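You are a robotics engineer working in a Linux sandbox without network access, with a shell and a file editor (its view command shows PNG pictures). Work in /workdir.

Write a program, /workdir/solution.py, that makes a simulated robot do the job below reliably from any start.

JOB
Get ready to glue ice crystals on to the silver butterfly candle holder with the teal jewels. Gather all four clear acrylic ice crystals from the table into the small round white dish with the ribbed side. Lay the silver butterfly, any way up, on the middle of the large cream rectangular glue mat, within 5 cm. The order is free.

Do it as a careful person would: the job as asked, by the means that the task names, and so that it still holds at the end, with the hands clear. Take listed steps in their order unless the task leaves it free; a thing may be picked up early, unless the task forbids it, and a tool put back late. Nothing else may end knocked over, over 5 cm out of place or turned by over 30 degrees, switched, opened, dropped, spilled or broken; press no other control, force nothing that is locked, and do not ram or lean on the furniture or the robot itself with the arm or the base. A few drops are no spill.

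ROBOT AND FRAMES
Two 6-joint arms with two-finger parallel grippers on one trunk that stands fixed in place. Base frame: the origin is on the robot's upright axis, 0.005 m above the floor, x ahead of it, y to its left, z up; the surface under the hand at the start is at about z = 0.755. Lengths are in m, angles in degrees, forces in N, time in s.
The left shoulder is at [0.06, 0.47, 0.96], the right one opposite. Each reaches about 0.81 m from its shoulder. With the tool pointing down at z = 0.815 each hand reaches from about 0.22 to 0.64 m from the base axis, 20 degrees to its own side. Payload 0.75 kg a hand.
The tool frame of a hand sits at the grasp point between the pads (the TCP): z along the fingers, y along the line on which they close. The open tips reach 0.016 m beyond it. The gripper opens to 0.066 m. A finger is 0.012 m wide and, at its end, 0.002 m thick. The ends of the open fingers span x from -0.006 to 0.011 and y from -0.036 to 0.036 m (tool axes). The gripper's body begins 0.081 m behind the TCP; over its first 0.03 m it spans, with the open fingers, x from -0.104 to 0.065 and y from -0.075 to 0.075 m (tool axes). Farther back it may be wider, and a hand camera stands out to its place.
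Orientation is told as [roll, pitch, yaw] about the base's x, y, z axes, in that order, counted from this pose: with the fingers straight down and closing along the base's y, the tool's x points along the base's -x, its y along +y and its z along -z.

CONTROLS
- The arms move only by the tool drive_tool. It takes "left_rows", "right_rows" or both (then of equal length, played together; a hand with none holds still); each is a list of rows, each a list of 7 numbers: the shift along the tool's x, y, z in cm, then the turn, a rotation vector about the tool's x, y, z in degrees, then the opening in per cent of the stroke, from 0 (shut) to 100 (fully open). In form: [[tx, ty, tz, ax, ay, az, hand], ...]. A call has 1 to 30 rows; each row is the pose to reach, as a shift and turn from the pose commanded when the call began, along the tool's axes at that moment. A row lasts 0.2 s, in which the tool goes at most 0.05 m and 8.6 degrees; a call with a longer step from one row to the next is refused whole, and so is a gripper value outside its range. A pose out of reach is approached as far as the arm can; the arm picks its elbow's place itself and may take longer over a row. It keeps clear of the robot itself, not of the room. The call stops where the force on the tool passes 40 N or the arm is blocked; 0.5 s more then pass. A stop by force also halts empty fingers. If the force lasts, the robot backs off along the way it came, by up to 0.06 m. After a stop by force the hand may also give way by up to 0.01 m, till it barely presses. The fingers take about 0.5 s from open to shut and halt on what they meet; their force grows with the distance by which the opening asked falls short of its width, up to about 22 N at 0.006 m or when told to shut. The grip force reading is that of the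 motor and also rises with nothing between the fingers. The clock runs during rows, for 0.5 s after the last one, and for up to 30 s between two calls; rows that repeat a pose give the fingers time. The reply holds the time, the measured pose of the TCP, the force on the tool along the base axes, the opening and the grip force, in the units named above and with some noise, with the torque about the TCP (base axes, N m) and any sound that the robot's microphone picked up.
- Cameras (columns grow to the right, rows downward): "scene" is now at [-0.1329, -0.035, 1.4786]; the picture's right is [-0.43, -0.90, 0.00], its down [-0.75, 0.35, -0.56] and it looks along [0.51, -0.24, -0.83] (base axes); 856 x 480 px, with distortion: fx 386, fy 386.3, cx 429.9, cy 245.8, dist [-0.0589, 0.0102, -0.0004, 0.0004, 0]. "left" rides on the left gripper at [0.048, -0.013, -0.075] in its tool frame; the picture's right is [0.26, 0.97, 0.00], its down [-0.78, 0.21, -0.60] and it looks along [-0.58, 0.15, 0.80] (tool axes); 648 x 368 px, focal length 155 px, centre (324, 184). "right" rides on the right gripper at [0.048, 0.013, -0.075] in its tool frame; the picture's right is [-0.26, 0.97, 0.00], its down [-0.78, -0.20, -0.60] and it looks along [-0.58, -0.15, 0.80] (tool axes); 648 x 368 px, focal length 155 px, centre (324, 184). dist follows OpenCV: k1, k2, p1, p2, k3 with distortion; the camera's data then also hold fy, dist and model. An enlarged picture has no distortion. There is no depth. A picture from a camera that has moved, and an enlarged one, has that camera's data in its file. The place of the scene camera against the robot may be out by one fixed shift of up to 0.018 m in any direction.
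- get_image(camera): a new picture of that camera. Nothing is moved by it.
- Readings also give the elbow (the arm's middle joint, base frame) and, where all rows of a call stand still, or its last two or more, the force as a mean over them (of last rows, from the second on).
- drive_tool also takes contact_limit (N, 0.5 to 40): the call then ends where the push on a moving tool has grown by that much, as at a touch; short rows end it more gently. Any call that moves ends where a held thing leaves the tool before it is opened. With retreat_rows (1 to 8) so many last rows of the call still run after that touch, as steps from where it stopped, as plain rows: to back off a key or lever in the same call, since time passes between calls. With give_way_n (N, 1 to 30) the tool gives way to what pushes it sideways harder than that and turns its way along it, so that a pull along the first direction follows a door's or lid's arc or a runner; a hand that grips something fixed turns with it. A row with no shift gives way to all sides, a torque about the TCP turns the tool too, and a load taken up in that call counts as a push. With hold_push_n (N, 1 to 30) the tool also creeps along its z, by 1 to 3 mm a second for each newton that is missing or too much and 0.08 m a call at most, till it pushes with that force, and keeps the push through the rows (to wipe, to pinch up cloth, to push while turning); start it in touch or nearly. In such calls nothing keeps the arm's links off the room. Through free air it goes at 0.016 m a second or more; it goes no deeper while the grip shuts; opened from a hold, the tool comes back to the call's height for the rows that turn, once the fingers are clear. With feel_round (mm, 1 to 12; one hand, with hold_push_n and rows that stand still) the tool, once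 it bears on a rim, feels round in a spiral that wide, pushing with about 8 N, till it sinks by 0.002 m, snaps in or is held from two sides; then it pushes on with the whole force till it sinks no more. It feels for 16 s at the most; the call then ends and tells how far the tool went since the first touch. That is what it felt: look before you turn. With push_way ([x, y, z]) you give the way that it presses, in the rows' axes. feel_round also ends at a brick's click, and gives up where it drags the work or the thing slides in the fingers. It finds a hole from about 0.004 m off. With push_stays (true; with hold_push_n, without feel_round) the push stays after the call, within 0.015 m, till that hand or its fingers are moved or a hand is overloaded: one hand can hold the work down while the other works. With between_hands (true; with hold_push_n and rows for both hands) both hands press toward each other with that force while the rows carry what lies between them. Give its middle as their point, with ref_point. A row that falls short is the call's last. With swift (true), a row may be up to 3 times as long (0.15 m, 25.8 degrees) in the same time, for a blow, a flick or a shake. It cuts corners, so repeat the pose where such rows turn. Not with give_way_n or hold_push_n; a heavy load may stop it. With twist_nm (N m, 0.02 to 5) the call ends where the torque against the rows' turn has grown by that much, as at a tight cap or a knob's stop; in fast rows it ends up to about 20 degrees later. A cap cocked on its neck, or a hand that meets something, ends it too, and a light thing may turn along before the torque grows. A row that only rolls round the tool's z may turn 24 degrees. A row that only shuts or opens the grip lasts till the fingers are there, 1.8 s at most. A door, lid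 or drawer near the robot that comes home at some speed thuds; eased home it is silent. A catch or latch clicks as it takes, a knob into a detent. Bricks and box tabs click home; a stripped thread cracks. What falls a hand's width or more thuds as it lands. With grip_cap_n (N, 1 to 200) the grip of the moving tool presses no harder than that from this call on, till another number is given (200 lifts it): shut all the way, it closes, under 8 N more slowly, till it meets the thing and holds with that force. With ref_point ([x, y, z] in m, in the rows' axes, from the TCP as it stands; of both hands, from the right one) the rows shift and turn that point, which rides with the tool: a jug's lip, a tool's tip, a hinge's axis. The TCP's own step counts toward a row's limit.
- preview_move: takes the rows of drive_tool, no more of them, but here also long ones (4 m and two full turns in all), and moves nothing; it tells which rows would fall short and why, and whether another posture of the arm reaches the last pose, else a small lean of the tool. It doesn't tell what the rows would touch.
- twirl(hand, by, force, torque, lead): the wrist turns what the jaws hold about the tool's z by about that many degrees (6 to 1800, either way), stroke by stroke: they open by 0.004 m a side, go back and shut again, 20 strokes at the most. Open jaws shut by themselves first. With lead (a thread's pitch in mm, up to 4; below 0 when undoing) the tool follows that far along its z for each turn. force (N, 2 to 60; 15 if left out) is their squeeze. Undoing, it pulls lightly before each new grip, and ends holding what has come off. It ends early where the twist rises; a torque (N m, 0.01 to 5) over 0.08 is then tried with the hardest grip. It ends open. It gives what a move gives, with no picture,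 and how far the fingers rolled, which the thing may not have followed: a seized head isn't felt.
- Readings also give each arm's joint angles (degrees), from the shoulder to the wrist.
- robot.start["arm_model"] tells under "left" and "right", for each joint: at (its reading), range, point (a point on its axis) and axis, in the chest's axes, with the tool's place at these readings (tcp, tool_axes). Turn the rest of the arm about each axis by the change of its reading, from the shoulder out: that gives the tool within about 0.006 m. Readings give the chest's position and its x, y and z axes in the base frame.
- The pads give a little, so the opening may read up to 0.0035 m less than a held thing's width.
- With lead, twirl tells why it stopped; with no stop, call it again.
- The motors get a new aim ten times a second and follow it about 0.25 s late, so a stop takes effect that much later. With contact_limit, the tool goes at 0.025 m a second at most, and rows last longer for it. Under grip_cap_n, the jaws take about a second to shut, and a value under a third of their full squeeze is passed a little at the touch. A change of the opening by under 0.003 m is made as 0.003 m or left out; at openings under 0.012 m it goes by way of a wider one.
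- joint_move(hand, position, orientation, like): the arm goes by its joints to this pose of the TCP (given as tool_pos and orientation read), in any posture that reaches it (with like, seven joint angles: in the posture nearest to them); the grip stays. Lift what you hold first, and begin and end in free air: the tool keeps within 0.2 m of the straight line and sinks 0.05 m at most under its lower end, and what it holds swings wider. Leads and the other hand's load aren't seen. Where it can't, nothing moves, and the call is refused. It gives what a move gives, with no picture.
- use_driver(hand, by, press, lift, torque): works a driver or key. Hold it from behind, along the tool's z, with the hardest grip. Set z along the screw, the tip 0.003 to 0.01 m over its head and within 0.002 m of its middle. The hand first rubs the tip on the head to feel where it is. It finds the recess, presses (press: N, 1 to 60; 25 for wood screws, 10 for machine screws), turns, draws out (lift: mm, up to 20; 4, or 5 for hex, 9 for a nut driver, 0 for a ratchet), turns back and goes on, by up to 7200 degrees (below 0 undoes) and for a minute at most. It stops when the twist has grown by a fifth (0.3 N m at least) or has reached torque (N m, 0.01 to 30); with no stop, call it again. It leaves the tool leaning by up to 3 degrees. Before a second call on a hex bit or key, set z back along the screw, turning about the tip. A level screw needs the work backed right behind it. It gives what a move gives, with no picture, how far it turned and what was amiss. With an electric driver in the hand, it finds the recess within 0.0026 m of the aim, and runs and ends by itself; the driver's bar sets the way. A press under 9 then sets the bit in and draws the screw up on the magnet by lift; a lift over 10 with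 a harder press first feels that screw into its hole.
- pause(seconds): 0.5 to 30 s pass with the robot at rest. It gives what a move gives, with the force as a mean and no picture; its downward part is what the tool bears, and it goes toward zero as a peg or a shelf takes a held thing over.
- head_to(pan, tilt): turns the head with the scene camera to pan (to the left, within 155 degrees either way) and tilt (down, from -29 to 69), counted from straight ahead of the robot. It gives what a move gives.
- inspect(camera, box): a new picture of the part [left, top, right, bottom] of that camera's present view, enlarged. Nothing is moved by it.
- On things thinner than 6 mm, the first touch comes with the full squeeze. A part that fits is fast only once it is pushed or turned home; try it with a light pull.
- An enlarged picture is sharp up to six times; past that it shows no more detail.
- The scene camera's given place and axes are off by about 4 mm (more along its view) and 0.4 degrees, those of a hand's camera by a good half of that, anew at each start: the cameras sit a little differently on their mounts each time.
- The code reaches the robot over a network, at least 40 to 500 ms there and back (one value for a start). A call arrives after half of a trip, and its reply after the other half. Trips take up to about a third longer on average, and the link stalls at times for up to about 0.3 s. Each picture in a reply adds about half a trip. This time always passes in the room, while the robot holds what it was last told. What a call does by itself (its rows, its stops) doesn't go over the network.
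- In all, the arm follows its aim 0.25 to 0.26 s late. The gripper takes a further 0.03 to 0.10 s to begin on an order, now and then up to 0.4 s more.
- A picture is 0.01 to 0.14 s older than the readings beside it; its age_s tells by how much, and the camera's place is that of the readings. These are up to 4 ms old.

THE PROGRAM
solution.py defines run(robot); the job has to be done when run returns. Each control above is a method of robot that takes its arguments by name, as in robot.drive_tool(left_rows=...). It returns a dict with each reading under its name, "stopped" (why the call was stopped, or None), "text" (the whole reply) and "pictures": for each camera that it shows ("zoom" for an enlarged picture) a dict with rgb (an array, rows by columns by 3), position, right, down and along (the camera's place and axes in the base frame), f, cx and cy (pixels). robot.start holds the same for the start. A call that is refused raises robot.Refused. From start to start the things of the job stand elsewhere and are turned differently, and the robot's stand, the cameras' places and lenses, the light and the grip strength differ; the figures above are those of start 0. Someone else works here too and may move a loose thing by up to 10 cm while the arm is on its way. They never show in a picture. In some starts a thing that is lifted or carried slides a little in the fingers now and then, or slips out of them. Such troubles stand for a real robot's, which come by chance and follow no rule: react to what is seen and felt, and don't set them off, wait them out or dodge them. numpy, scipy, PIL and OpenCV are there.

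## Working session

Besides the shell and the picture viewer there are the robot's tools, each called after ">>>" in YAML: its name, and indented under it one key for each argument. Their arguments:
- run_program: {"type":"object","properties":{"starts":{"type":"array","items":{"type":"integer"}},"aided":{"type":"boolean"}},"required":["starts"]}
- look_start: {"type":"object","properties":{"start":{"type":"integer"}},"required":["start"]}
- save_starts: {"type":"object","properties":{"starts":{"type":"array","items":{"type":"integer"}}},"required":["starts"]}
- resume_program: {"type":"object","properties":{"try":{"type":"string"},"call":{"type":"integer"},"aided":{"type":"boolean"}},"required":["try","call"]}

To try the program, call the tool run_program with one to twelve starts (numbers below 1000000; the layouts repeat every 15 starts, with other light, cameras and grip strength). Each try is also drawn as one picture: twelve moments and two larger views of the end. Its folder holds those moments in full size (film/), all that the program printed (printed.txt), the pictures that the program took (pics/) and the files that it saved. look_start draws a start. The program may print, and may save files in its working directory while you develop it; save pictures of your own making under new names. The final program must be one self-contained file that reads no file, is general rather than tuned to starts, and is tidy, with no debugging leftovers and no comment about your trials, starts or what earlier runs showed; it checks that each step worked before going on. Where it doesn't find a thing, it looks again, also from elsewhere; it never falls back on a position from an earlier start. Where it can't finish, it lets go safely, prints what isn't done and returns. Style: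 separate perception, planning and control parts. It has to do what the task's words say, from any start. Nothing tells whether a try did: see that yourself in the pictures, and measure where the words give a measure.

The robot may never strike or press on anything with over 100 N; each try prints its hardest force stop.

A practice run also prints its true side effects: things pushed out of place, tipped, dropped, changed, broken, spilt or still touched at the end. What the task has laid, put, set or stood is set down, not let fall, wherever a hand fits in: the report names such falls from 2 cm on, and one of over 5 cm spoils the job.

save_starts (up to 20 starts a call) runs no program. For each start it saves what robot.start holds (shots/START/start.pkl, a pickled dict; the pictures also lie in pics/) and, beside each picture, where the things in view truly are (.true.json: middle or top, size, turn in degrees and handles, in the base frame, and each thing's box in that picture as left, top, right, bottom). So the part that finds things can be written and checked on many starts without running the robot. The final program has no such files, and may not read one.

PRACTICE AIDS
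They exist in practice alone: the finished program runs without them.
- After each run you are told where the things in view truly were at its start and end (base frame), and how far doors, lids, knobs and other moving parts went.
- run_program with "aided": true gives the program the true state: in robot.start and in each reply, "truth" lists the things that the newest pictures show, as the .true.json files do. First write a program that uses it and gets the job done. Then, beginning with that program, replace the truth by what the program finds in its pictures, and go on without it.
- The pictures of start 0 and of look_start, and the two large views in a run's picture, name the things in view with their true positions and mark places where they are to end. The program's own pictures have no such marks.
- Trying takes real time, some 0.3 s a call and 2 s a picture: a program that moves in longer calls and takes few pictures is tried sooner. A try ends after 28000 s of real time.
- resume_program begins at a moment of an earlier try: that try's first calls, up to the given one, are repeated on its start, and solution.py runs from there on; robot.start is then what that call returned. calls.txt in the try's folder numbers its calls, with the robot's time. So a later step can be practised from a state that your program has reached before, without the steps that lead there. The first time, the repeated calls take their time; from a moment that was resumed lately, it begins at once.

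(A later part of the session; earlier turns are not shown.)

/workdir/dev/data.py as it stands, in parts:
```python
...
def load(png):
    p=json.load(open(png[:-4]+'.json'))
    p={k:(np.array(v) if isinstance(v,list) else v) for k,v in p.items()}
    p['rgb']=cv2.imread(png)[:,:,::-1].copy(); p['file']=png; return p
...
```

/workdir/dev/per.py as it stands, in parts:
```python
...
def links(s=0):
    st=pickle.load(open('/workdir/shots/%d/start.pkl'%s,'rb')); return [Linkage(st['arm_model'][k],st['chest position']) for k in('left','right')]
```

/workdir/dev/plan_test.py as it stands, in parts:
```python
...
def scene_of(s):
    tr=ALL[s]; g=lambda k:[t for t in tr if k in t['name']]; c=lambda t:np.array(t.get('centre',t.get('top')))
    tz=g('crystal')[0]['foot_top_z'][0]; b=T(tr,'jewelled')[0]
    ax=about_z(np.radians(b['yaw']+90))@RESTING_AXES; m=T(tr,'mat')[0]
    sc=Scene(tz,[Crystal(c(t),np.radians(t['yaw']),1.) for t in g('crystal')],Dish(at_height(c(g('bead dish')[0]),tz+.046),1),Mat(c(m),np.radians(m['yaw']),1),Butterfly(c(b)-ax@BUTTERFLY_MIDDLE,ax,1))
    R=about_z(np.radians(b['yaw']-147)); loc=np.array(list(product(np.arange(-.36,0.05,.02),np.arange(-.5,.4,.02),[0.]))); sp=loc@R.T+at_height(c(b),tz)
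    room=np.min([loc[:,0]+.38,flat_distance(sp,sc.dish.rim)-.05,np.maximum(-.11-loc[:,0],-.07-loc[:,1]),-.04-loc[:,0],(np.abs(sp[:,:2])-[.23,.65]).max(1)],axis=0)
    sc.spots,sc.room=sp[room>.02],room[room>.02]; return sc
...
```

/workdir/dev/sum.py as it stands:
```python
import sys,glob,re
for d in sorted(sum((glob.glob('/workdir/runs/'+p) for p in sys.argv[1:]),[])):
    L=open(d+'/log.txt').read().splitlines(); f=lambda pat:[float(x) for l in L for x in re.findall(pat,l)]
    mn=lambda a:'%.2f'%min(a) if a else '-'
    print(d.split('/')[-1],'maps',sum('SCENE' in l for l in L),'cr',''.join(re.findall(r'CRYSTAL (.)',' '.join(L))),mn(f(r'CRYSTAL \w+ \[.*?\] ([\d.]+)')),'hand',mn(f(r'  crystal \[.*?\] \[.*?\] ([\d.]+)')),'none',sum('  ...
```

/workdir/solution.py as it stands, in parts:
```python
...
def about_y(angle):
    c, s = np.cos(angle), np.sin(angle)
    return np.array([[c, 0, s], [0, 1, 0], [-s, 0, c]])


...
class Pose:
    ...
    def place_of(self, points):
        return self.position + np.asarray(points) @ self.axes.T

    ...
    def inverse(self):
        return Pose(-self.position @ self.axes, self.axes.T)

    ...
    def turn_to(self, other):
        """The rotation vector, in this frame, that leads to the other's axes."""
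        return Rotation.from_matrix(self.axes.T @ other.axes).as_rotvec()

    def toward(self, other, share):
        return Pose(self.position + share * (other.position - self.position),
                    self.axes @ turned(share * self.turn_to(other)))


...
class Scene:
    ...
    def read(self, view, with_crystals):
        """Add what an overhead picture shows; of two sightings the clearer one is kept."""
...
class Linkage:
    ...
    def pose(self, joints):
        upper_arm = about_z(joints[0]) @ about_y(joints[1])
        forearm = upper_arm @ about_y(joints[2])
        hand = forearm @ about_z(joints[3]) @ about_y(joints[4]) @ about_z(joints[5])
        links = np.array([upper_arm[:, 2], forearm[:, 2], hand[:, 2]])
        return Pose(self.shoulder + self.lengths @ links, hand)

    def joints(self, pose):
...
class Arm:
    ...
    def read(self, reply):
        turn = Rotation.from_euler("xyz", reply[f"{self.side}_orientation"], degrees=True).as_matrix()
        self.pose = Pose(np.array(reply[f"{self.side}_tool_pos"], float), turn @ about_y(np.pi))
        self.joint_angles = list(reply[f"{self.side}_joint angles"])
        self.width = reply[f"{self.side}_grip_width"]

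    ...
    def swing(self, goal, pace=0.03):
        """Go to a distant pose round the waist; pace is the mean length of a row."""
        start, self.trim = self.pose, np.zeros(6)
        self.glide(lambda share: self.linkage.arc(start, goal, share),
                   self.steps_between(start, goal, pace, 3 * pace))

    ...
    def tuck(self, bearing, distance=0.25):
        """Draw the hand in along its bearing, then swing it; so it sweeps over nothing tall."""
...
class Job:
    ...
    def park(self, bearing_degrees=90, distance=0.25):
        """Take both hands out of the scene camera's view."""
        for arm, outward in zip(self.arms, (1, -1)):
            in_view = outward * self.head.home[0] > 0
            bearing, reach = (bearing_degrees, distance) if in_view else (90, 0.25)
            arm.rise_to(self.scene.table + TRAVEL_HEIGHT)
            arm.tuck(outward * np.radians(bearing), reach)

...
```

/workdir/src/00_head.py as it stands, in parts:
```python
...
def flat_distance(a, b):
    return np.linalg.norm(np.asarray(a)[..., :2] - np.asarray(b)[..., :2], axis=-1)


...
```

>>> run_program:
  starts: [16,93,52,39,101,102,103,104,105,106]

```text
start 16: the program ran to its end; ended at 850 s after 588 calls; force stops 0; side effects: none; picture: runs/014_start16/film.png
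truly, at the start (base frame, m): acrylic ice crystal middle [0.112, 0.76, 0.769], turned 93.0 degrees; bead dish top [0.243, 0.755, 0.77], turned 2.0 degrees; acrylic ice crystal middle [0.034, 0.67, 0.769], turned 56.0 degrees; acrylic ice crystal middle [0.185, 0.614, 0.769], turned 55.0 degrees; acrylic ice crystal middle [0.272, 0.617, 0.769], turned -62.0 degrees; jewelled butterfly candle holder middle [0.278, 0.95, 0.78], turned -118.0 degrees; silicone glue mat middle [0.494, 0.679, 0.762], turned -161.0 degrees; bead dish middle [0.243, 0.755, 0.785], turned 2.0 degrees; tweezers middle [0.101, 0.903, 0.766], turned 95.0 degrees; tweezers leg middle [0.096, 0.897, 0.766], turned to -0.0 degrees (shut 0.0, open 4.0); wax gem picker middle [0.065, 0.917, 0.765], turned 84.0 degrees; seven-stone rhinestone strip middle [-0.013, 0.869, 0.763], turned 2.0 degrees; large rhinestone sheet middle [0.181, 0.939, 0.762], turned 16.0 degrees; seven-stone rhinestone strip middle [-0.013, 0.889, 0.763], turned 2.0 degrees; seven-stone rhinestone strip middle [-0.014, 0.909, 0.763], turned 2.0 degrees; spare rhinestone sheet middle [-0.015, 0.919, 0.762], turned 2.0 degrees
truly, at the end (base frame, m): acrylic ice crystal middle [0.239, 0.741, 0.777], turned 5.0 degrees; bead dish top [0.246, 0.756, 0.77], turned 1.0 degrees; acrylic ice crystal middle [0.248, 0.761, 0.782], turned 74.0 degrees; acrylic ice crystal middle [0.227, 0.757, 0.78], turned -11.0 degrees; acrylic ice crystal middle [0.264, 0.773, 0.777], turned -141.0 degrees; jewelled butterfly candle holder middle [0.502, 0.683, 0.782], turned -135.0 degrees; silicone glue mat middle [0.494, 0.68, 0.762], turned -161.0 degrees; seven-stone rhinestone strip middle [-0.013, 0.869, 0.763], turned 2.0 degrees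; bead dish middle [0.246, 0.756, 0.785], turned 1.0 degrees; tweezers leg middle [0.096, 0.897, 0.766], turned to -0.0 degrees (shut 0.0, open 4.0); tweezers middle [0.101, 0.903, 0.766], turned 95.0 degrees; seven-stone rhinestone strip middle [-0.013, 0.889, 0.763], turned 2.0 degrees; wax gem picker middle [0.065, 0.917, 0.765], turned 84.0 degrees; seven-stone rhinestone strip middle [-0.014, 0.909, 0.763], turned 2.0 degrees; spare rhinestone sheet middle [-0.015, 0.919, 0.762], turned 2.0 degrees; seven-stone rhinestone strip middle [-0.015, 0.929, 0.763], turned 2.0 degrees
truly, parts that move: tweezers leg turns from 0 (shut) to 4 (open) degrees: -0 at the start, -0 to -0 on the way, -0 at the end
Done: the crystals are in the dish and the butterfly lies on the mat.

start 93: the program ran to its end; ended at 580 s after 392 calls; force stops 0; side effects: none; picture: runs/014_start93/film.png
truly, at the start (base frame, m): acrylic ice crystal middle [0.301, 0.248, 0.764], turned -38.0 degrees; bead dish top [0.409, 0.164, 0.764], turned 171.0 degrees; acrylic ice crystal middle [0.419, 0.38, 0.764], turned 20.0 degrees; acrylic ice crystal middle [0.21, 0.248, 0.764], turned 99.0 degrees; acrylic ice crystal middle [0.311, 0.149, 0.764], turned 63.0 degrees; jewelled butterfly candle holder middle [0.582, 0.095, 0.775], turned 157.0 degrees; silicone glue mat middle [0.411, -0.201, 0.757], turned 77.0 degrees; bead dish middle [0.409, 0.164, 0.779], turned 171.0 degrees; seven-stone rhinestone strip middle [0.478, 0.378, 0.758], turned -83.0 degrees; seven-stone rhinestone strip middle [0.497, 0.381, 0.758], turned -83.0 degrees; seven-stone rhinestone strip middle [0.517, 0.383, 0.758], turned -83.0 degrees; spare rhinestone sheet middle [0.527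, 0.384, 0.757], turned -83.0 degrees; seven-stone rhinestone strip middle [0.537, 0.386, 0.758], turned -83.0 degrees; wax gem picker middle [0.531, 0.305, 0.76], turned -1.0 degrees; tweezers leg middle [0.514, 0.272, 0.761], turned to -0.0 degrees (shut 0.0, open 4.0); tweezers middle [0.521, 0.268, 0.761], turned 10.0 degrees
truly, at the end (base frame, m): acrylic ice crystal middle [0.409, 0.185, 0.772], turned -65.0 degrees; bead dish top [0.414, 0.161, 0.764], turned 172.0 degrees; acrylic ice crystal middle [0.419, 0.142, 0.772], turned -56.0 degrees; acrylic ice crystal middle [0.415, 0.165, 0.775], turned 23.0 degrees; acrylic ice crystal middle [0.438, 0.155, 0.772], turned 109.0 degrees; jewelled butterfly candle holder middle [0.414, -0.195, 0.776], turned 126.0 degrees; silicone glue mat middle [0.411, -0.201, 0.757], turned 77.0 degrees
truly, parts that move: tweezers leg turns from 0 (shut) to 4 (open) degrees: -0 at the start, -0 to -0 on the way, -0 at the end; glue gun trigger slides from 0 (shut) to 8 (open) mm: -0 at the start, -0 to -0 on the way, -0 at the end
Done: the crystals are in the dish and the butterfly lies on the mat.

start 52: the program ran to its end; ended at 501 s after 303 calls; force stops 0; side effects: none; picture: runs/014_start52/film.png
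truly, at the start (base frame, m): acrylic ice crystal middle [0.368, 0.199, 0.768], turned 179.0 degrees; bead dish top [0.432, 0.12, 0.768], turned -155.0 degrees; acrylic ice crystal middle [0.403, 0.358, 0.768], turned -90.0 degrees; acrylic ice crystal middle [0.397, 0.411, 0.768], turned -35.0 degrees; acrylic ice crystal middle [0.292, 0.142, 0.768], turned -106.0 degrees; jewelled butterfly candle holder middle [0.65, 0.167, 0.779], turned 156.0 degrees; silicone glue mat middle [0.438, -0.152, 0.761], turned -82.0 degrees; bead dish middle [0.432, 0.12, 0.783], turned -155.0 degrees; hot glue stick middle [0.664, -0.21, 0.872], turned -88.0 degrees; glue gun trigger middle [0.665, -0.249, 0.837], slid to -0.0 (shut 0.0, open 0.008); cordless glue gun middle [0.666, -0.268, 0.824], turned -88.0 degrees; large rhinestone sheet middle [0.632, 0.264, 0.761], turned -70.0 degrees; tweezers middle [0.591, 0.342, 0.765], turned 9.0 degrees; tweezers leg middle [0.584, 0.345, 0.765], turned to -0.0 degrees (shut 0.0, open 4.0); wax gem picker middle [0.603, 0.378, 0.764], turned -2.0 degrees; hot glue stick middle [0.578, -0.419, 0.766], turned -88.0 degrees
truly, at the end (base frame, m): acrylic ice crystal middle [0.444, 0.118, 0.776], turned 154.0 degrees; bead dish top [0.428, 0.118, 0.768], turned -158.0 degrees; acrylic ice crystal middle [0.44, 0.097, 0.776], turned -32.0 degrees; acrylic ice crystal middle [0.411, 0.123, 0.776], turned -116.0 degrees; acrylic ice crystal middle [0.427, 0.114, 0.786], turned -33.0 degrees; jewelled butterfly candle holder middle [0.425, -0.158, 0.78], turned 117.0 degrees; silicone glue mat middle [0.438, -0.152, 0.761], turned -82.0 degrees
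truly, parts that move: glue gun trigger slides from 0 (shut) to 8 (open) mm: -0 at the start, -0 to -0 on the way, -0 at the end; tweezers leg turns from 0 (shut) to 4 (open) degrees: -0 at the start, -0 to -0 on the way, -0 at the end
Trying again: the fingers missed a crystal
Done: the crystals are in the dish and the butterfly lies on the mat.

start 39: the program ran to its end; ended at 356 s after 250 calls; force stops 0; side effects: none; picture: runs/014_start39/film.png
truly, at the start (base frame, m): acrylic ice crystal middle [0.358, 0.189, 0.761], turned 103.0 degrees; bead dish top [0.336, -0.004, 0.762], turned -84.0 degrees; acrylic ice crystal middle [0.289, 0.168, 0.761], turned -89.0 degrees; acrylic ice crystal middle [0.246, 0.085, 0.761], turned -66.0 degrees; acrylic ice crystal middle [0.238, -0.066, 0.761], turned 94.0 degrees; jewelled butterfly candle holder middle [0.577, 0.015, 0.772], turned 150.0 degrees; silicone glue mat middle [0.347, -0.237, 0.755], turned -90.0 degrees; bead dish middle [0.336, -0.004, 0.777], turned -84.0 degrees; hot glue stick middle [0.55, -0.361, 0.865], turned -94.0 degrees; hot glue stick middle [0.599, -0.24, 0.757], turned -94.0 degrees; tweezers leg middle [0.532, 0.2, 0.758], turned to -0.0 degrees (shut 0.0, open 4.0); tweezers middle [0.538, 0.195, 0.758], turned 3.0 degrees; glue gun trigger middle [0.547, -0.4, 0.83], slid to -0.0 (shut 0.0, open 0.008); cordless glue gun middle [0.545, -0.419, 0.818], turned -94.0 degrees; seven-stone rhinestone strip middle [0.509, 0.309, 0.755], turned -90.0 degrees; wax gem picker middle [0.553, 0.229, 0.757], turned -8.0 degrees
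truly, at the end (base frame, m): acrylic ice crystal middle [0.325, -0.014, 0.771], turned -168.0 degrees; bead dish top [0.336, -0.004, 0.762], turned -83.0 degrees; acrylic ice crystal middle [0.344, 0.003, 0.769], turned -16.0 degrees; acrylic ice crystal middle [0.349, -0.022, 0.769], turned -40.0 degrees; acrylic ice crystal middle [0.325, 0.018, 0.77], turned 28.0 degrees; jewelled butterfly candle holder middle [0.348, -0.222, 0.774], turned 112.0 degrees; silicone glue mat middle [0.347, -0.237, 0.755], turned -90.0 degrees
truly, parts that move: tweezers leg turns from 0 (shut) to 4 (open) degrees: -0 at the start, -0 to -0 on the way, -0 at the end; glue gun trigger slides from 0 (shut) to 8 (open) mm: -0 at the start, -0 to -0 on the way, -0 at the end; lamp arm turns from -60 (shut) to 60 (open) degrees: 0 at the start, 0 to 0 on the way, 0 at the end
Done: the crystals are in the dish and the butterfly lies on the mat.

start 101: the program ran to its end; ended at 430 s after 254 calls; force stops 0; side effects: none; picture: runs/014_start101/film.png
truly, at the start (base frame, m): acrylic ice crystal middle [0.745, -0.499, 0.77], turned -178.0 degrees; bead dish top [0.574, -0.506, 0.771], turned 68.0 degrees; acrylic ice crystal middle [0.667, -0.469, 0.77], turned 145.0 degrees; acrylic ice crystal middle [0.547, -0.397, 0.77], turned -117.0 degrees; acrylic ice crystal middle [0.46, -0.538, 0.77], turned 131.0 degrees; jewelled butterfly candle holder middle [0.744, -0.716, 0.781], turned 114.0 degrees; silicone glue mat middle [0.426, -0.788, 0.764], turned 172.0 degrees; bead dish middle [0.574, -0.506, 0.786], turned 68.0 degrees
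truly, at the end (base frame, m): acrylic ice crystal middle [0.58, -0.536, 0.78], turned 157.0 degrees; acrylic ice crystal middle [0.57, -0.505, 0.778], turned 166.0 degrees; acrylic ice crystal middle [0.576, -0.518, 0.785], turned -38.0 degrees; acrylic ice crystal middle [0.598, -0.512, 0.778], turned -178.0 degrees; jewelled butterfly candle holder middle [0.43, -0.792, 0.783], turned 60.0 degrees; silicone glue mat middle [0.426, -0.788, 0.764], turned 172.0 degrees
truly, parts that move: tweezers leg turns from 0 (shut) to 4 (open) degrees: -0 at the start, -0 to -0 on the way, -0 at the end
Done: the crystals are in the dish and the butterfly lies on the mat.

start 102: the program ran to its end; ended at 331 s after 257 calls; force stops 0; side effects: none; picture: runs/014_start102/film.png
truly, at the start (base frame, m): acrylic ice crystal middle [0.476, -0.025, 0.763], turned 170.0 degrees; bead dish top [0.429, -0.273, 0.764], turned 165.0 degrees; acrylic ice crystal middle [0.411, 0.039, 0.763], turned -51.0 degrees; acrylic ice crystal middle [0.428, -0.169, 0.763], turned 29.0 degrees; acrylic ice crystal middle [0.294, -0.065, 0.763], turned -176.0 degrees; jewelled butterfly candle holder middle [0.613, -0.215, 0.774], turned 150.0 degrees; silicone glue mat middle [0.356, -0.507, 0.756], turned 36.0 degrees; tweezers leg middle [0.566, -0.031, 0.76], turned to -0.0 degrees (shut 0.0, open 4.0); tweezers middle [0.572, -0.036, 0.76], turned 3.0 degrees; bead dish middle [0.429, -0.273, 0.779], turned 165.0 degrees; wax gem picker middle [0.587, -0.001, 0.759], turned -8.0 degrees; spare rhinestone sheet middle [0.592, 0.079, 0.756], turned -90.0 degrees; large rhinestone sheet middle [0.605, -0.117, 0.756], turned -76.0 degrees; teaspoon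 middle [0.607, 0.163, 0.763], turned -6.0 degrees; gift card middle [0.569, 0.276, 0.756], turned -91.0 degrees; hot glue stick middle [0.59, -0.591, 0.867], turned -94.0 degrees
truly, at the end (base frame, m): acrylic ice crystal middle [0.45, -0.275, 0.776], turned -172.0 degrees; bead dish top [0.443, -0.283, 0.764], turned 158.0 degrees; acrylic ice crystal middle [0.419, -0.279, 0.771], turned 163.0 degrees; acrylic ice crystal middle [0.469, -0.279, 0.771], turned 3.0 degrees; acrylic ice crystal middle [0.445, -0.3, 0.772], turned 176.0 degrees; jewelled butterfly candle holder middle [0.364, -0.525, 0.776], turned -171.0 degrees; silicone glue mat middle [0.356, -0.507, 0.756], turned 36.0 degrees
truly, parts that move: tweezers leg turns from 0 (shut) to 4 (open) degrees: -0 at the start, -0 to -0 on the way, -0 at the end; glue gun trigger slides from 0 (shut) to 8 (open) mm: -0 at the start, -0 to -0 on the way, -0 at the end; lamp arm turns from -60 (shut) to 60 (open) degrees: 0 at the start, 0 to 0 on the way, 0 at the end
Done: the crystals are in the dish and the butterfly lies on the mat.

start 103: the program ran to its end; ended at 345 s after 242 calls; force stops 0; side effects: none; picture: runs/014_start103/film.png
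truly, at the start (base frame, m): acrylic ice crystal middle [0.368, 0.28, 0.769], turned 123.0 degrees; bead dish top [0.387, 0.143, 0.769], turned -85.0 degrees; acrylic ice crystal middle [0.305, 0.245, 0.769], turned 19.0 degrees; acrylic ice crystal middle [0.361, 0.337, 0.769], turned -114.0 degrees; acrylic ice crystal middle [0.309, 0.148, 0.769], turned 124.0 degrees; jewelled butterfly candle holder middle [0.602, 0.154, 0.78], turned 157.0 degrees; silicone glue mat middle [0.374, -0.144, 0.762], turned 45.0 degrees; bead dish middle [0.387, 0.143, 0.784], turned -85.0 degrees; hot glue stick middle [0.624, -0.223, 0.873], turned -87.0 degrees; glue gun trigger middle [0.626, -0.262, 0.838], slid to -0.0 (shut 0.0, open 0.008); cordless glue gun middle [0.627, -0.281, 0.825], turned -87.0 degrees; tweezers middle [0.541, 0.327, 0.766], turned 10.0 degrees; tweezers leg middle [0.534, 0.331, 0.766], turned to -0.0 degrees (shut 0.0, open 4.0); large rhinestone sheet middle [0.583, 0.25, 0.762], turned -69.0 degrees
truly, at the end (base frame, m): acrylic ice crystal middle [0.385, 0.148, 0.777], turned 101.0 degrees; bead dish top [0.39, 0.136, 0.769], turned -88.0 degrees; acrylic ice crystal middle [0.414, 0.139, 0.776], turned -53.0 degrees; acrylic ice crystal middle [0.396, 0.118, 0.777], turned -86.0 degrees; acrylic ice crystal middle [0.389, 0.138, 0.788], turned 107.0 degrees; jewelled butterfly candle holder middle [0.384, -0.161, 0.781], turned 119.0 degrees; silicone glue mat middle [0.374, -0.144, 0.762], turned 45.0 degrees
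truly, parts that move: glue gun trigger slides from 0 (shut) to 8 (open) mm: -0 at the start, -0 to -0 on the way, -0 at the end; tweezers leg turns from 0 (shut) to 4 (open) degrees: -0 at the start, -0 to -0 on the way, -0 at the end
Done: the crystals are in the dish and the butterfly lies on the mat.

start 104: the program ran to its end; ended at 363 s after 246 calls; force stops 0; side effects: none; picture: runs/014_start104/film.png
truly, at the start (base frame, m): acrylic ice crystal middle [0.469, 0.319, 0.77], turned -88.0 degrees; bead dish top [0.436, 0.214, 0.771], turned -90.0 degrees; acrylic ice crystal middle [0.38, 0.42, 0.77], turned 159.0 degrees; acrylic ice crystal middle [0.371, 0.329, 0.77], turned -171.0 degrees; acrylic ice crystal middle [0.362, 0.172, 0.77], turned -80.0 degrees; jewelled butterfly candle holder middle [0.63, 0.166, 0.781], turned 160.0 degrees; silicone glue mat middle [0.393, -0.068, 0.763], turned 62.0 degrees; bead dish middle [0.436, 0.214, 0.786], turned -90.0 degrees; tweezers middle [0.559, 0.336, 0.767], turned 13.0 degrees; tweezers leg middle [0.552, 0.339, 0.767], turned to -0.0 degrees (shut 0.0, open 4.0); wax gem picker middle [0.568, 0.373, 0.766], turned 2.0 degrees; seven-stone rhinestone strip middle [0.51, 0.443, 0.764], turned -80.0 degrees; seven-stone rhinestone strip middle [0.53, 0.447, 0.764], turned -80.0 degrees; large rhinestone sheet middle [0.605, 0.261, 0.763], turned -66.0 degrees; spare rhinestone sheet middle [0.559, 0.452, 0.763], turned -80.0 degrees
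truly, at the end (base frame, m): acrylic ice crystal middle [0.45, 0.215, 0.784], turned -39.0 degrees; bead dish top [0.446, 0.212, 0.771], turned -85.0 degrees; acrylic ice crystal middle [0.438, 0.229, 0.778], turned 128.0 degrees; acrylic ice crystal middle [0.457, 0.189, 0.778], turned 150.0 degrees; acrylic ice crystal middle [0.469, 0.205, 0.782], turned -3.0 degrees; jewelled butterfly candle holder middle [0.411, -0.071, 0.783], turned 132.0 degrees; silicone glue mat middle [0.393, -0.068, 0.763], turned 62.0 degrees
truly, parts that move: tweezers leg turns from 0 (shut) to 4 (open) degrees: -0 at the start, -0 to -0 on the way, -0 at the end; glue gun trigger slides from 0 (shut) to 8 (open) mm: -0 at the start, -0 to -0 on the way, -0 at the end
Done: the crystals are in the dish and the butterfly lies on the mat.

start 105: the program ran to its end; ended at 252 s after 165 calls; force stops 0; side effects: none; picture: runs/014_start105/film.png
truly, at the start (base frame, m): acrylic ice crystal middle [0.564, 0.255, 0.771], turned 81.0 degrees; bead dish top [0.565, 0.034, 0.772], turned -157.0 degrees; acrylic ice crystal middle [0.623, 0.248, 0.771], turned -176.0 degrees; acrylic ice crystal middle [0.46, 0.066, 0.771], turned 134.0 degrees; acrylic ice crystal middle [0.381, 0.058, 0.771], turned -57.0 degrees; jewelled butterfly candle holder middle [0.741, 0.001, 0.783], turned 147.0 degrees; silicone glue mat middle [0.453, -0.195, 0.765], turned -83.0 degrees; bead dish middle [0.565, 0.034, 0.787], turned -157.0 degrees; hot glue stick middle [0.698, -0.374, 0.876], turned -97.0 degrees
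truly, at the end (base frame, m): acrylic ice crystal middle [0.558, 0.006, 0.781], turned 126.0 degrees; bead dish top [0.561, 0.032, 0.772], turned -158.0 degrees; acrylic ice crystal middle [0.556, 0.042, 0.779], turned 156.0 degrees; acrylic ice crystal middle [0.58, 0.014, 0.779], turned 134.0 degrees; acrylic ice crystal middle [0.578, 0.029, 0.787], turned -51.0 degrees; jewelled butterfly candle holder middle [0.741, 0.001, 0.783], turned 147.0 degrees; silicone glue mat middle [0.453, -0.195, 0.765], turned -83.0 degrees
truly, parts that move: tweezers leg turns from 0 (shut) to 4 (open) degrees: -0 at the start, -0 to -0 on the way, -0 at the end
Not done: the butterfly was not seen on the middle of the mat.

start 106: the program ran to its end; ended at 343 s after 263 calls; force stops 0; side effects: none; picture: runs/014_start106/film.png
truly, at the start (base frame, m): acrylic ice crystal middle [0.421, 0.298, 0.775], turned 3.0 degrees; bead dish top [0.417, 0.167, 0.776], turned -88.0 degrees; acrylic ice crystal middle [0.332, 0.376, 0.775], turned -34.0 degrees; acrylic ice crystal middle [0.276, 0.225, 0.775], turned -35.0 degrees; acrylic ice crystal middle [0.279, 0.138, 0.775], turned -152.0 degrees; jewelled butterfly candle holder middle [0.612, 0.132, 0.787], turned 152.0 degrees; silicone glue mat middle [0.341, -0.084, 0.769], turned 109.0 degrees; bead dish middle [0.417, 0.167, 0.791], turned -88.0 degrees; tweezers leg middle [0.558, 0.314, 0.773], turned to -0.0 degrees (shut 0.0, open 4.0); tweezers middle [0.565, 0.309, 0.773], turned 5.0 degrees; wax gem picker middle [0.579, 0.345, 0.772], turned -6.0 degrees; spare rhinestone sheet middle [0.581, 0.425, 0.768], turned -88.0 degrees; teaspoon middle [0.594, 0.509, 0.775],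 turned -4.0 degrees; hot glue stick middle [0.602, -0.245, 0.88], turned -92.0 degrees; gift card middle [0.552, 0.621, 0.768], turned -89.0 degrees; large rhinestone sheet middle [0.601, 0.229, 0.768], turned -74.0 degrees
truly, at the end (base frame, m): acrylic ice crystal middle [0.419, 0.179, 0.783], turned -74.0 degrees; bead dish top [0.418, 0.161, 0.776], turned -87.0 degrees; acrylic ice crystal middle [0.397, 0.15, 0.782], turned -24.0 degrees; acrylic ice crystal middle [0.424, 0.15, 0.783], turned -65.0 degrees; acrylic ice crystal middle [0.43, 0.134, 0.789], turned 108.0 degrees; jewelled butterfly candle holder middle [0.343, -0.098, 0.788], turned 123.0 degrees; silicone glue mat middle [0.341, -0.084, 0.769], turned 109.0 degrees
truly, parts that move: tweezers leg turns from 0 (shut) to 4 (open) degrees: -0 at the start, -0 to -0 on the way, -0 at the end; glue gun switch slides from 0 (shut) to 7 (open) mm: 0 at the start, 0 to 0 on the way, 0 at the end; glue gun trigger slides from 0 (shut) to 8 (open) mm: -0 at the start, -0 to -0 on the way, -0 at the end
Done: the crystals are in the dish and the butterfly lies on the mat.
```

```bash
cd /workdir && python3 dev/sum.py '014_*'; python3 - <<'E'
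import pickle,numpy as np
st=pickle.load(open('shots/30/start.pkl','rb'))
for k,v in st['arm_model']['left'].items(): print(k,v)
print(st['left_joint angles'],st['left_tool_pos'])
E
ls dev runs | head -80; grep -l preview runs/*/calls.txt
```

```text
014_start101 maps 6 cr rrrr 1.06 hand 0.67 none 0 dish 1.24 bf 16.29 w [17, 18, 18, 20, 1] off [326, 3] text 0
014_start102 maps 3 cr rrrr 1.04 hand 0.89 none 0 dish 1.11 bf 19.14 w [20, 18, 17, 17, 1] off [394, 19] text 0
014_start103 maps 3 cr llll 0.99 hand 0.99 none 0 dish 1.21 bf 20.11 w [20, 17, 19, 20, 1] off [383, 18] text 0
014_start104 maps 3 cr llll 1.15 hand 0.75 none 0 dish 1.17 bf 20.62 w [19, 19, 17, 18, 1] off [340, 13] text 0
014_start105 maps 2 cr llll 0.90 hand 0.71 none 0 dish 1.07 bf - w [20, 19, 18, 17] off [352] text 0
014_start106 maps 3 cr llll 0.92 hand 0.90 none 0 dish 1.25 bf 21.27 w [20, 18, 17, 19, 1] off [354, 15] text 0
014_start16 maps 14 cr lllll 0.00 hand 0.77 none 1 dish 1.13 bf 19.41 w [17, 17, 19, 20, 1] off [350, 7] text 0
014_start39 maps 3 cr lrll 0.89 hand 0.91 none 0 dish 1.17 bf 16.56 w [19, 18, 19, 18, 1] off [343, 16] text 0
014_start52 maps 4 cr lllll 0.79 hand 0.69 none 0 dish 1.05 bf 18.47 w [19, 20, 18, 36, 17, 2] off [392, 18] text 0
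014_start93 maps 8 cr llllllll 0.00 hand 0.71 none 4 dish 1.19 bf 13.04 w [19, 18, 18, 24, 1] off [349, 4] text 0
at [52.79, 21.77, 0.0, 62.1, -0.01, 96.88, 52.76]
range [[-175.0, 175.0], [-104.0, 70.0], [0.0, 0.0], [2.0, 178.0], [-175.0, 175.0], [-105.0, 126.0], [-175.0, 175.0]]
point [[0.06, 0.47, -0.0481], [0.06, 0.47, 0.0], [0.06, 0.47, 0.0], [0.1607, 0.3374, 0.2565], [0.281, 0.179, 0.2779], [0.3411, 0.0998, 0.2886], [0.3403, 0.1009, 0.1839]]
axis [[0.0, 0.0, -1.0], [0.7964, 0.6047, 0.0], [0.0, 0.0, 0.0], [0.7964, 0.6047, 0.0], [-0.6013, 0.7919, -0.1069], [0.7964, 0.6048, 0.0002], [0.0077, -0.0105, 0.9999]]
slides [False, False, False, False, False, False, False]
tcp [0.3396, 0.1019, 0.0889]
tool_axes [[-1.0, -0.0003, 0.0069], [-0.0003, 0.9999, 0.0105], [-0.0069, 0.0105, -0.9999]]
[52.8, 21.8, 0.0, 62.1, 0.0, 96.9, 52.8] [0.3395, 0.1019, 1.0488]
dev:
aid.py
build.py
cs.py
data.py
e1.py
e2.py
e3.py
ed.py
kin0.py
lib0.py
mk.py
mont.py
ov.py
per.py
plan_test.py
spy.py
sum.py
survey0.py
t1.py
t10.py
t11.py
t12.py
t13.py
t14.py
t16.py
t17.py
t2.py
t3.py
t4.py
t5.py
t6.py
t7.py
t8.py
t9.py
v1.py
v2.py

runs:
002_start0
003_start1
004_start0
004_start1
004_start10
004_start11
004_start2
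004_start3
004_start4
004_start5
004_start6
004_start7
004_start8
004_start9
005_start1
005_start18
005_start24
005_start26
005_start38
010_start1
010_start3
011_start0
011_start1
011_start3
011_start4
011_start5
011_start6
012_start10
012_start11
012_start12
012_start13
012_start14
012_start18
012_start2
012_start4
012_start6
012_start7
012_start8
012_start9
013_start0
013_start11
runs/002_start0/calls.txt
```

```bash
cd /workdir && cat runs/002_start0/solution.py | head -70; cut -c1-260 runs/002_start0/printed.txt | head -60
```

```text
import numpy as np, cv2, pickle, time
def proj(p, P):
    d=np.array(P)-p['position']; z=d@p['along']; x=d@p['right']/z; y=d@p['down']/z
    if 'dist' in p:
        k1,k2,p1,p2,k3=p['dist']; r=x*x+y*y; s=1+k1*r+k2*r*r+k3*r**3
        x,y=x*s+2*p1*x*y+p2*(r+2*x*x), y*s+p1*(r+2*y*y)+2*p2*x*y
    return p['cx']+p['f']*x, p['cy']+p.get('fy',p['f'])*y
def show(r):
    print({k:v for k,v in r.items() if k not in('pictures','truth','text','arm_model')}, list(r.get('pictures',{})))
def run(robot):
    r=robot.joint_move(hand='left',position=[0.10,0.75,1.10],orientation=[0,0,80]); show(r); print(r['text'])
    r=robot.joint_move(hand='right',position=[0.10,-0.75,1.10],orientation=[0,0,-80]); show(r)
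    r=robot.drive_tool(left_rows=[[0,0,-1,0,0,0,100]]); show(r); print(r['text'])
    r=robot.get_image(camera='scene'); show(r); print(r['text'])
    p=r['pictures']['scene']
    for t in r['truth']:
        if 'centre' in t and any(k in t['name'] for k in('crystal','dish','butterfly')):
            u,v=proj(p,t['centre']); w=856/12;h=480/12
            z=robot.inspect(camera='scene',box=[int(u-w),int(v-h),int(u+w),int(v+h)])
            q=z['pictures']['zoom']; print(t,{a:(b if a!='rgb' else b.shape) for a,b in q.items()})
    print(z['text'], z['truth'])
    r=robot.preview_move(left_rows=[[0,0,-60,0,0,0,100]]); show(r); print(r['text'])
{'stopped': None, 'time_s': 3.6, 'left_tool_pos': [0.1019, 0.7528, 1.0929], 'left_orientation': [-0.1, 1.8, 79.4], 'left_ft_force': [3.3, 12.9, 7.3], 'left_ft_torque': [-0.39, -0.06, -0.07], 'left_grip_width': 0.0659, 'left_grasp_force': 0.0, 'left_joint angle
time_s: 3.6
left_tool_pos: [0.1019, 0.7528, 1.0929]
left_orientation: [-0.1, 1.8, 79.4]
left_ft_force: [3.3, 12.9, 7.3]
left_ft_torque: [-0.39, -0.06, -0.07]
left_grip_width: 0.0659
left_grasp_force: 0.0
left_joint angles: [-81.6, -12.4, 0.0, 97.3, 0.0, 97.0, -2.2]
left_elbow: [0.0591, 0.464, 1.2661]
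right_tool_pos: [0.4314, -0.3817, 1.0525]
right_orientation: [-0.2, 0.6, 0.2]
right_ft_force: [0.6, -0.6, -0.9]
right_ft_torque: [0.12, -0.05, 0.05]
right_grip_width: 0.0659
right_grasp_force: 0.0
right_joint angles: [13.4, 4.7, 0.0, 85.7, -0.1, 90.3, 13.2]
right_elbow: [0.1421, -0.4511, 1.254]
chest position: [-0.0001, 0.0001, 0.96]
chest axes: [[1.0, 0.0, 0.0], [0.0, 1.0, 0.0], [0.0, 0.0, 1.0]]
head pan, tilt: [-25.3, 55.9]
{'stopped': None, 'time_s': 6.4, 'left_tool_pos': [0.1011, 0.7528, 1.0927], 'left_orientation': [-0.1, 1.8, 79.9], 'left_ft_force': [2.2, 10.7, 5.5], 'left_ft_torque': [-0.25, 0.04, 0.0], 'left_grip_width': 0.0659, 'left_grasp_force': 0.0, 'left_joint angles':
{'stopped': None, 'time_s': 7.3, 'left_tool_pos': [0.1003, 0.7514, 1.099], 'left_orientation': [-0.1, 2.1, 79.9], 'left_ft_force': [0.1, 0.7, -8.6], 'left_ft_torque': [0.38, -0.07, -0.01], 'left_grip_width': 0.0659, 'left_grasp_force': 0.1, 'left_joint angles'
time_s: 7.3
left_tool_pos: [0.1003, 0.7514, 1.099]
left_orientation: [-0.1, 2.1, 79.9]
left_ft_force: [0.1, 0.7, -8.6]
left_ft_torque: [0.38, -0.07, -0.01]
left_grip_width: 0.0659
left_grasp_force: 0.1
left_joint angles: [-81.8, -12.5, 0.0, 96.2, 0.0, 98.4, -2.0]
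left_elbow: [0.0589, 0.4631, 1.2661]
right_tool_pos: [0.1008, -0.7547, 1.0929]
right_orientation: [0.0, 1.0, -80.1]
right_ft_force: [3.4, -14.6, 5.1]
right_ft_torque: [-0.33, 0.07, -0.06]
right_grip_width: 0.0659
right_grasp_force: 0.0
right_joint angles: [-81.8, -12.6, 0.0, 97.5, 0.0, 96.2, -1.8]
right_elbow: [0.059, -0.4629, 1.2661]
left joints allow a turn about the tool's z of: [170.0, -170.0]
chest position: [-0.0001, 0.0001, 0.96]
chest axes: [[1.0, 0.0, 0.0], [0.0, 1.0, 0.0], [0.0, 0.0, 1.0]]
head pan, tilt: [-25.3, 55.9]
{'stopped': None, 'taken': ''} ['scene']
taken
{'name': 'acrylic ice crystal', 'centre': [0.442, 0.069, 0.763], 'size': [0.027, 0.02, 0.014], 'yaw': 81.0, 'tilt': 0, 'foot_top_z': [0.755, 0.77]} {'position': array([-0.1329, -0.035 ,  1.4786]), 'right': array([-0.4267, -0.9044,  0.    ]), 'down': array([-0.
{'name': 'acrylic ice crystal', 'centre': [0.5, 0.061, 0.763], 'size': [0.027, 0.021, 0.014], 'yaw': -176.0, 'tilt': 0, 'foot_top_z': [0.755, 0.77]} {'position': array([-0.1329, -0.035 ,  1.4786]), 'right': array([-0.4267, -0.9044,  0.    ]), 'down': array([-0
{'name': 'acrylic ice crystal', 'centre': [0.337, -0.121, 0.763], 'size': [0.024, 0.022, 0.014], 'yaw': 134.0, 'tilt': 0, 'foot_top_z': [0.755, 0.77]} {'position': array([-0.1329, -0.035 ,  1.4786]), 'right': array([-0.4267, -0.9044,  0.    ]), 'down': array([
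{'name': 'acrylic ice crystal', 'centre': [0.258, -0.129, 0.763], 'size': [0.026, 0.02, 0.014], 'yaw': -57.0, 'tilt': 0, 'foot_top_z': [0.755, 0.77]} {'position': array([-0.1329, -0.035 ,  1.4786]), 'right': array([-0.4267, -0.9044,  0.    ]), 'down': array([-
{'name': 'jewelled butterfly candle holder', 'centre': [0.618, -0.186, 0.774], 'size': [0.129, 0.085, 0.108], 'yaw': 147.0, 'tilt': 113, 'foot_top_z': [0.714, 0.834]} {'position': array([-0.1329, -0.035 ,  1.4786]), 'right': array([-0.4267, -0.9044,  0.    ]),
5.86 times; it has an f, cx and cy of its own [{'name': 'acrylic ice crystal', 'centre': [0.442, 0.069, 0.763], 'size': [0.027, 0.02, 0.014], 'yaw': 81.0, 'tilt': 0, 'foot_top_z': [0.755, 0.77]}, {'name': 'bead dish', 'top': [0.443, -0.153, 0.763], 'size': [0.
{'stopped': None, 'left hand would fall short': 'row 1 (row 1: joint 5 at its end (1 is at the shoulder); short by 0.471 m and 0.0 degrees; no clear posture reaches the last pose from here)'} []
left hand would fall short: row 1 (row 1: joint 5 at its end (1 is at the shoulder); short by 0.471 m and 0.0 degrees; no clear posture reaches the last pose from here)
```

```bash
cd /workdir && cat dev/build.py && python3 dev/build.py && cat >> solution.py <<'E'

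def run(robot):
    job=Job(robot); job.park(); arm=job.arms[0]; L=arm.linkage
    arm.tuck(np.radians(-20))
    def ori(p): return Rotation.from_matrix(p.axes @ about_y(np.pi)).as_euler("xyz", degrees=True).tolist()
    def show(tag,r):
        arm.read(r); print(tag,r['stopped'],arm.joint_angles,np.degrees(L.joints(arm.pose)).round(1),'d',np.linalg.norm(arm.pose.position-L.shoulder).round(4),[l for l in r['text'].splitlines() if any(k in l for k in ('short','reach','clear'))])
    P=lambda b,w:L.pose(np.radians([-20,60-b/2,b,0,w,0]))
    arm.swing(P(60,40))
    for b,w in ((45,35),(35,30),(25,25),(15,20),(5,15)):
        p=P(b,w)
        try: show('jm %d'%b,robot.joint_move(hand='left',position=p.position.tolist(),orientation=ori(p),like=arm.joint_angles))
        except robot.Refused as e: print('refused',b,e)
    base=P(45,30); show('back',robot.joint_move(hand='left',position=base.position.tolist(),orientation=ori(base),like=arm.joint_angles))
    for b,w in ((40,25),(35,20),(30,15),(25,10),(20,5),(15,0),(10,-4),(10,-10)):
        p=P(b,w); rows=[np.r_[100*base.inverse().place_of(q.position),np.degrees(base.turn_to(q)),100].tolist() for q in (base.toward(p,.5),p,p)]
        print(robot.preview_move(left_rows=rows)['text'])
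        show('dt %d %d'%(b,w),robot.drive_tool(left_rows=rows)); base=p
E
```

```text
import glob,sys,re
src=''.join(open(f).read() for f in sorted(glob.glob('/workdir/src/*.py')))
if 'final' in sys.argv: src=''.join(l for l in src.splitlines(True) if not l.rstrip().endswith('#DEV'))
else:
    src+=open('/workdir/dev/spy.py').read()
    for f in sys.argv[1:]: src+=open(f).read()
open('/workdir/solution.py','w').write(src); compile(src,'s','exec'); print(len(src.splitlines()),'lines')
1745 lines
```

>>> run_program:
  starts: [30]
  aided: true

```text
start 30: the program ran to its end; ended at 44 s after 28 calls; force stops 0; side effects: none; picture: runs/015_start30/film.png
truly, at the start (base frame, m): acrylic ice crystal middle [0.564, 0.256, 0.768], turned 81.0 degrees; bead dish top [0.565, 0.034, 0.769], turned -157.0 degrees; acrylic ice crystal middle [0.623, 0.248, 0.768], turned -176.0 degrees; acrylic ice crystal middle [0.46, 0.066, 0.768], turned 134.0 degrees; acrylic ice crystal middle [0.381, 0.058, 0.768], turned -57.0 degrees; jewelled butterfly candle holder middle [0.741, 0.001, 0.78], turned 147.0 degrees; silicone glue mat middle [0.453, -0.195, 0.762], turned -83.0 degrees; bead dish middle [0.565, 0.034, 0.784], turned -157.0 degrees; hot glue stick middle [0.698, -0.373, 0.873], turned -97.0 degrees
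truly, at the end (base frame, m): acrylic ice crystal middle [0.564, 0.256, 0.768], turned 81.0 degrees; bead dish top [0.565, 0.034, 0.769], turned -157.0 degrees; acrylic ice crystal middle [0.623, 0.248, 0.768], turned -176.0 degrees; acrylic ice crystal middle [0.46, 0.066, 0.768], turned 134.0 degrees; acrylic ice crystal middle [0.381, 0.058, 0.768], turned -57.0 degrees; jewelled butterfly candle holder middle [0.741, 0.001, 0.78], turned 147.0 degrees; silicone glue mat middle [0.453, -0.195, 0.762], turned -83.0 degrees
jm 45 None [20.1, 26.5, 0.0, 57.3, 0.2, 35.6, -0.2] [-20.1  37.7  46.1  -0.2  35.5   0.2] d 0.6828 []
jm 35 None [20.1, 31.3, 0.0, 47.8, -0.3, 30.2, 0.4] [-20.1  42.6  36.5   0.3  30.1  -0.4] d 0.7233 []
jm 25 None [20.1, 36.4, 0.0, 37.5, -0.3, 25.4, 0.3] [-20.1  47.7  26.2   0.2  25.5  -0.3] d 0.7563 []
jm 15 None [20.1, 41.5, 0.0, 27.5, 0.1, 20.4, 0.1] [-20.1  52.7  16.1   0.1  20.5  -0.3] d 0.7811 []
jm 5 None [20.1, 46.4, 0.0, 17.8, -0.7, 15.1, 0.5] [-20.1  58.    5.8   0.7  15.5  -0.5] d 0.797 []
back None [20.1, 29.0, 0.0, 56.5, -0.7, 29.6, 0.4] [-20.1  40.2  45.2   0.6  29.6  -0.4] d 0.6994 []
every row is in reach
dt 40 25 None [20.0, 28.9, 0.0, 52.9, -0.1, 25.3, -0.1] [-20.   40.2  41.6   0.   25.2   0.1] d 0.7191 []
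every row is in reach
dt 35 20 None [20.0, 31.2, 0.0, 47.8, 0.3, 20.3, -0.5] [-20.   42.5  36.5  -0.3  20.3   0.4] d 0.7418 []
every row is in reach
dt 30 15 None [20.0, 33.9, 0.0, 42.5, -1.0, 15.3, 0.9] [-20.   45.2  31.    0.7  15.4  -0.6] d 0.7619 []
every row is in reach
dt 25 10 None [20.0, 36.3, 0.0, 37.8, -0.4, 10.3, 0.2] [-20.   47.6  26.4   0.5  10.3  -0.3] d 0.7769 []
every row is in reach
dt 20 5 None [20.1, 38.2, 0.0, 34.0, -3.9, 4.4, 3.9] [-20.   49.6  22.4   3.1   4.4  -3.1] d 0.7884 []
every row is in reach
dt 15 0 None [20.1, 41.0, 0.0, 28.4, -5.2, -0.2, 5.2] [ -20.1   52.4   17.  -174.9    0.2  174.8] d 0.7973 []
every row is in reach
dt 10 -4 None [19.9, 42.9, 0.0, 24.7, -1.6, -4.8, 1.4] [ -19.9   54.2   13.4 -178.7    4.8  178.8] d 0.8013 []
every row is in reach
dt 10 -10 None [19.9, 45.6, 0.0, 19.4, 0.4, -8.1, -0.5] [ -19.9   56.9    7.9  179.7    8.  -179.6] d 0.8038 []
```

```bash
cd /workdir && python3 dev/build.py && cat > dev/t18.py <<'E'
from plan_test import *
L=links(0); R=[]
for g in G:
    sc=scene_of(g[0]); d=lambda p:[round(float(flat_distance(p,l.shoulder)),3) for l in L]
    R.append((min(d(sc.butterfly.position)),g,d(sc.butterfly.position),'mat',d(sc.mat.middle),'dish',d(sc.dish.rim),'cr',max(min(d(c.position)) for c in sc.crystals)))
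for r in sorted(R)[::-1]: print(*r)
E
python3 dev/t18.py; python3 dev/plan_test.py short
```

```text
1745 lines
0.827 [30, 60] [0.827, 0.873] mat [0.773, 0.48] dish [0.667, 0.713] cr 0.605
0.763 [11, 71] [1.375, 0.763] mat [1.31, 0.485] dish [1.103, 0.515] cr 0.686
0.709 [14, 59] [0.709, 0.905] mat [0.7, 0.528] dish [0.526, 0.772] cr 0.504
0.706 [18, 33, 63] [0.836, 0.706] mat [1.008, 0.416] dish [0.69, 0.566] cr 0.56
0.703 [8] [0.703, 0.959] mat [0.678, 0.527] dish [0.54, 0.705] cr 0.52
0.699 [9, 54, 69] [0.699, 0.826] mat [0.743, 0.441] dish [0.541, 0.609] cr 0.507
0.697 [10, 55] [0.697, 0.922] mat [0.733, 0.494] dish [0.524, 0.802] cr 0.572
0.694 [6, 51, 81] [0.694, 0.878] mat [0.798, 0.513] dish [0.547, 0.69] cr 0.483
0.681 [39] [0.681, 0.756] mat [0.763, 0.37] dish [0.549, 0.542] cr 0.441
0.68 [45] [0.68, 0.912] mat [0.873, 0.631] dish [0.643, 0.71] cr 0.606
0.677 [70, 85] [0.677, 0.851] mat [0.755, 0.423] dish [0.514, 0.731] cr 0.523
0.675 [86] [0.675, 0.835] mat [0.77, 0.479] dish [0.465, 0.653] cr 0.519
0.675 [17, 32, 47, 62, 77, 92] [0.675, 0.807] mat [0.712, 0.401] dish [0.563, 0.638] cr 0.461
0.669 [0] [0.849, 0.669] mat [0.894, 0.284] dish [0.731, 0.497] cr 0.601
0.662 [52] [0.662, 0.915] mat [0.728, 0.494] dish [0.511, 0.697] cr 0.41
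0.658 [4, 34, 79] [0.658, 0.899] mat [0.692, 0.525] dish [0.526, 0.749] cr 0.424
0.65 [78] [0.65, 0.886] mat [0.735, 0.512] dish [0.471, 0.792] cr 0.408
0.65 [12] [0.65, 0.921] mat [0.66, 0.485] dish [0.523, 0.714] cr 0.461
0.649 [27, 42, 57, 72, 87] [0.864, 0.649] mat [1.021, 0.298] dish [0.83, 0.418] cr 0.609
0.648 [26, 41, 56] [0.648, 0.869] mat [0.725, 0.507] dish [0.425, 0.696] cr 0.473
0.646 [1, 46, 76, 91] [0.646, 0.864] mat [0.621, 0.477] dish [0.468, 0.73] cr 0.4
0.641 [29, 44, 74, 89] [0.641, 0.899] mat [0.633, 0.522] dish [0.455, 0.78] cr 0.436
0.641 [7, 22, 37, 67, 82] [0.641, 0.843] mat [0.75, 0.425] dish [0.516, 0.628] cr 0.422
0.64 [15, 75, 90] [0.987, 0.64] mat [1.05, 0.309] dish [0.882, 0.446] cr 0.603
0.638 [3, 48] [0.842, 0.638] mat [1.037, 0.368] dish [0.708, 0.495] cr 0.541
0.634 [93] [0.634, 0.815] mat [0.757, 0.442] dish [0.464, 0.724] cr 0.408
0.634 [25, 40] [0.634, 0.816] mat [0.735, 0.384] dish [0.477, 0.704] cr 0.494
0.631 [24, 84] [0.631, 0.833] mat [0.675, 0.445] dish [0.47, 0.633] cr 0.474
0.629 [2] [0.629, 1.355] mat [0.567, 0.999] dish [0.471, 1.153] cr 0.368
0.624 [23, 38, 53] [0.893, 0.624] mat [1.05, 0.292] dish [0.864, 0.341] cr 0.631
0.624 [13, 28, 43, 58, 73, 88] [0.624, 0.872] mat [0.69, 0.453] dish [0.463, 0.695] cr 0.407
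0.623 [5, 20, 35, 50, 65, 80] [0.623, 0.94] mat [0.673, 0.509] dish [0.513, 0.763] cr 0.411
0.601 [21, 36, 66] [0.601, 0.91] mat [0.686, 0.526] dish [0.44, 0.742] cr 0.372
0.59 [64, 94] [0.59, 0.9] mat [0.625, 0.521] dish [0.456, 0.759] cr 0.366
0.586 [19, 49] [0.586, 1.045] mat [0.525, 0.668] dish [0.419, 0.913] cr 0.428
0.532 [16, 31, 61] [0.532, 1.453] mat [0.482, 1.228] dish [0.339, 1.239] cr 0.295
0.485 [68, 83] [0.485, 0.963] mat [0.732, 0.645] dish [0.526, 0.687] cr 0.383
 0 R sk0 2.5@36 t29 lift30 off0; 1s
 1 L sk0 1.5@41 t29 lift30 off0; 1s
 2 L sk0 1.4@36 t19 lift30 off0; 1s
 3 R sk0 1.5@27 t10 lift30 off0; 1s
 4 L sk0 2.1@47 t29 lift30 off0; 1s
 5 L sk0 2.2@41 t50 lift30 off0; 1s
 6 L sk0 8.5@53 t29 lift30 off98; R sk0 1.4@31 t20 lift30 off0; 6s
 7 L sk0 5.0@53 t40 lift30 off10; 1s
 8 L sk0 2.3@47 t19 lift30 off0; 1s
 9 L sk0 4.1@53 t29 lift30 off10; 1s
10 L sk0 4.2@47 t40 lift30 off20; 1s
11 R sk16 11.3@65 t79 lift30 off0; 1s
12 L sk0 2.1@41 t40 lift30 off0; 1s
13 L sk0 2.3@47 t39 lift30 off0; 1s
14 L sk0 3.0@53 t29 lift30 off0; 1s
15 R sk0 1.6@31 t29 lift30 off0; 1s
16 L sk0 1.3@27 t20 lift30 off0; 1s
17 L sk0 3.0@47 t39 lift30 off0; 1s
18 R sk0 4.1@41 t39 lift30 off0; 1s
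19 L sk0 1.3@27 t10 lift30 off0; 1s
21 L sk0 2.2@41 t49 lift30 off0; 1s
23 R sk0 1.4@27 t10 lift30 off0; 1s
24 L sk0 1.8@41 t40 lift30 off0; 1s
25 L sk0 4.2@47 t50 lift30 off20; 1s
26 L sk0 3.5@53 t29 lift30 off0; 1s
27 R sk0 1.8@31 t29 lift30 off0; 1s
29 L sk0 1.6@41 t29 lift30 off0; 1s
30 NONE 0s
39 L sk0 5.6@53 t39 lift30 off20; 1s
45 L sk8 14.8@65 t29 lift75 off148; R sk0 4.2@41 t0 lift75 off0; 6s
52 L sk0 3.7@47 t40 lift30 off10; 1s
64 L sk0 1.4@36 t40 lift30 off0; 1s
68 L sk0 9.5@36 t60 lift30 off97; L sk0 3.9@47 t10 lift30 off10; 6s
70 L sk0 6.4@53 t40 lift30 off20; 1s
78 L sk0 4.0@53 t29 lift30 off0; 1s
86 L sk0 6.0@59 t29 lift30 off20; 1s
93 L sk0 5.3@53 t39 lift30 off20; 2s
```

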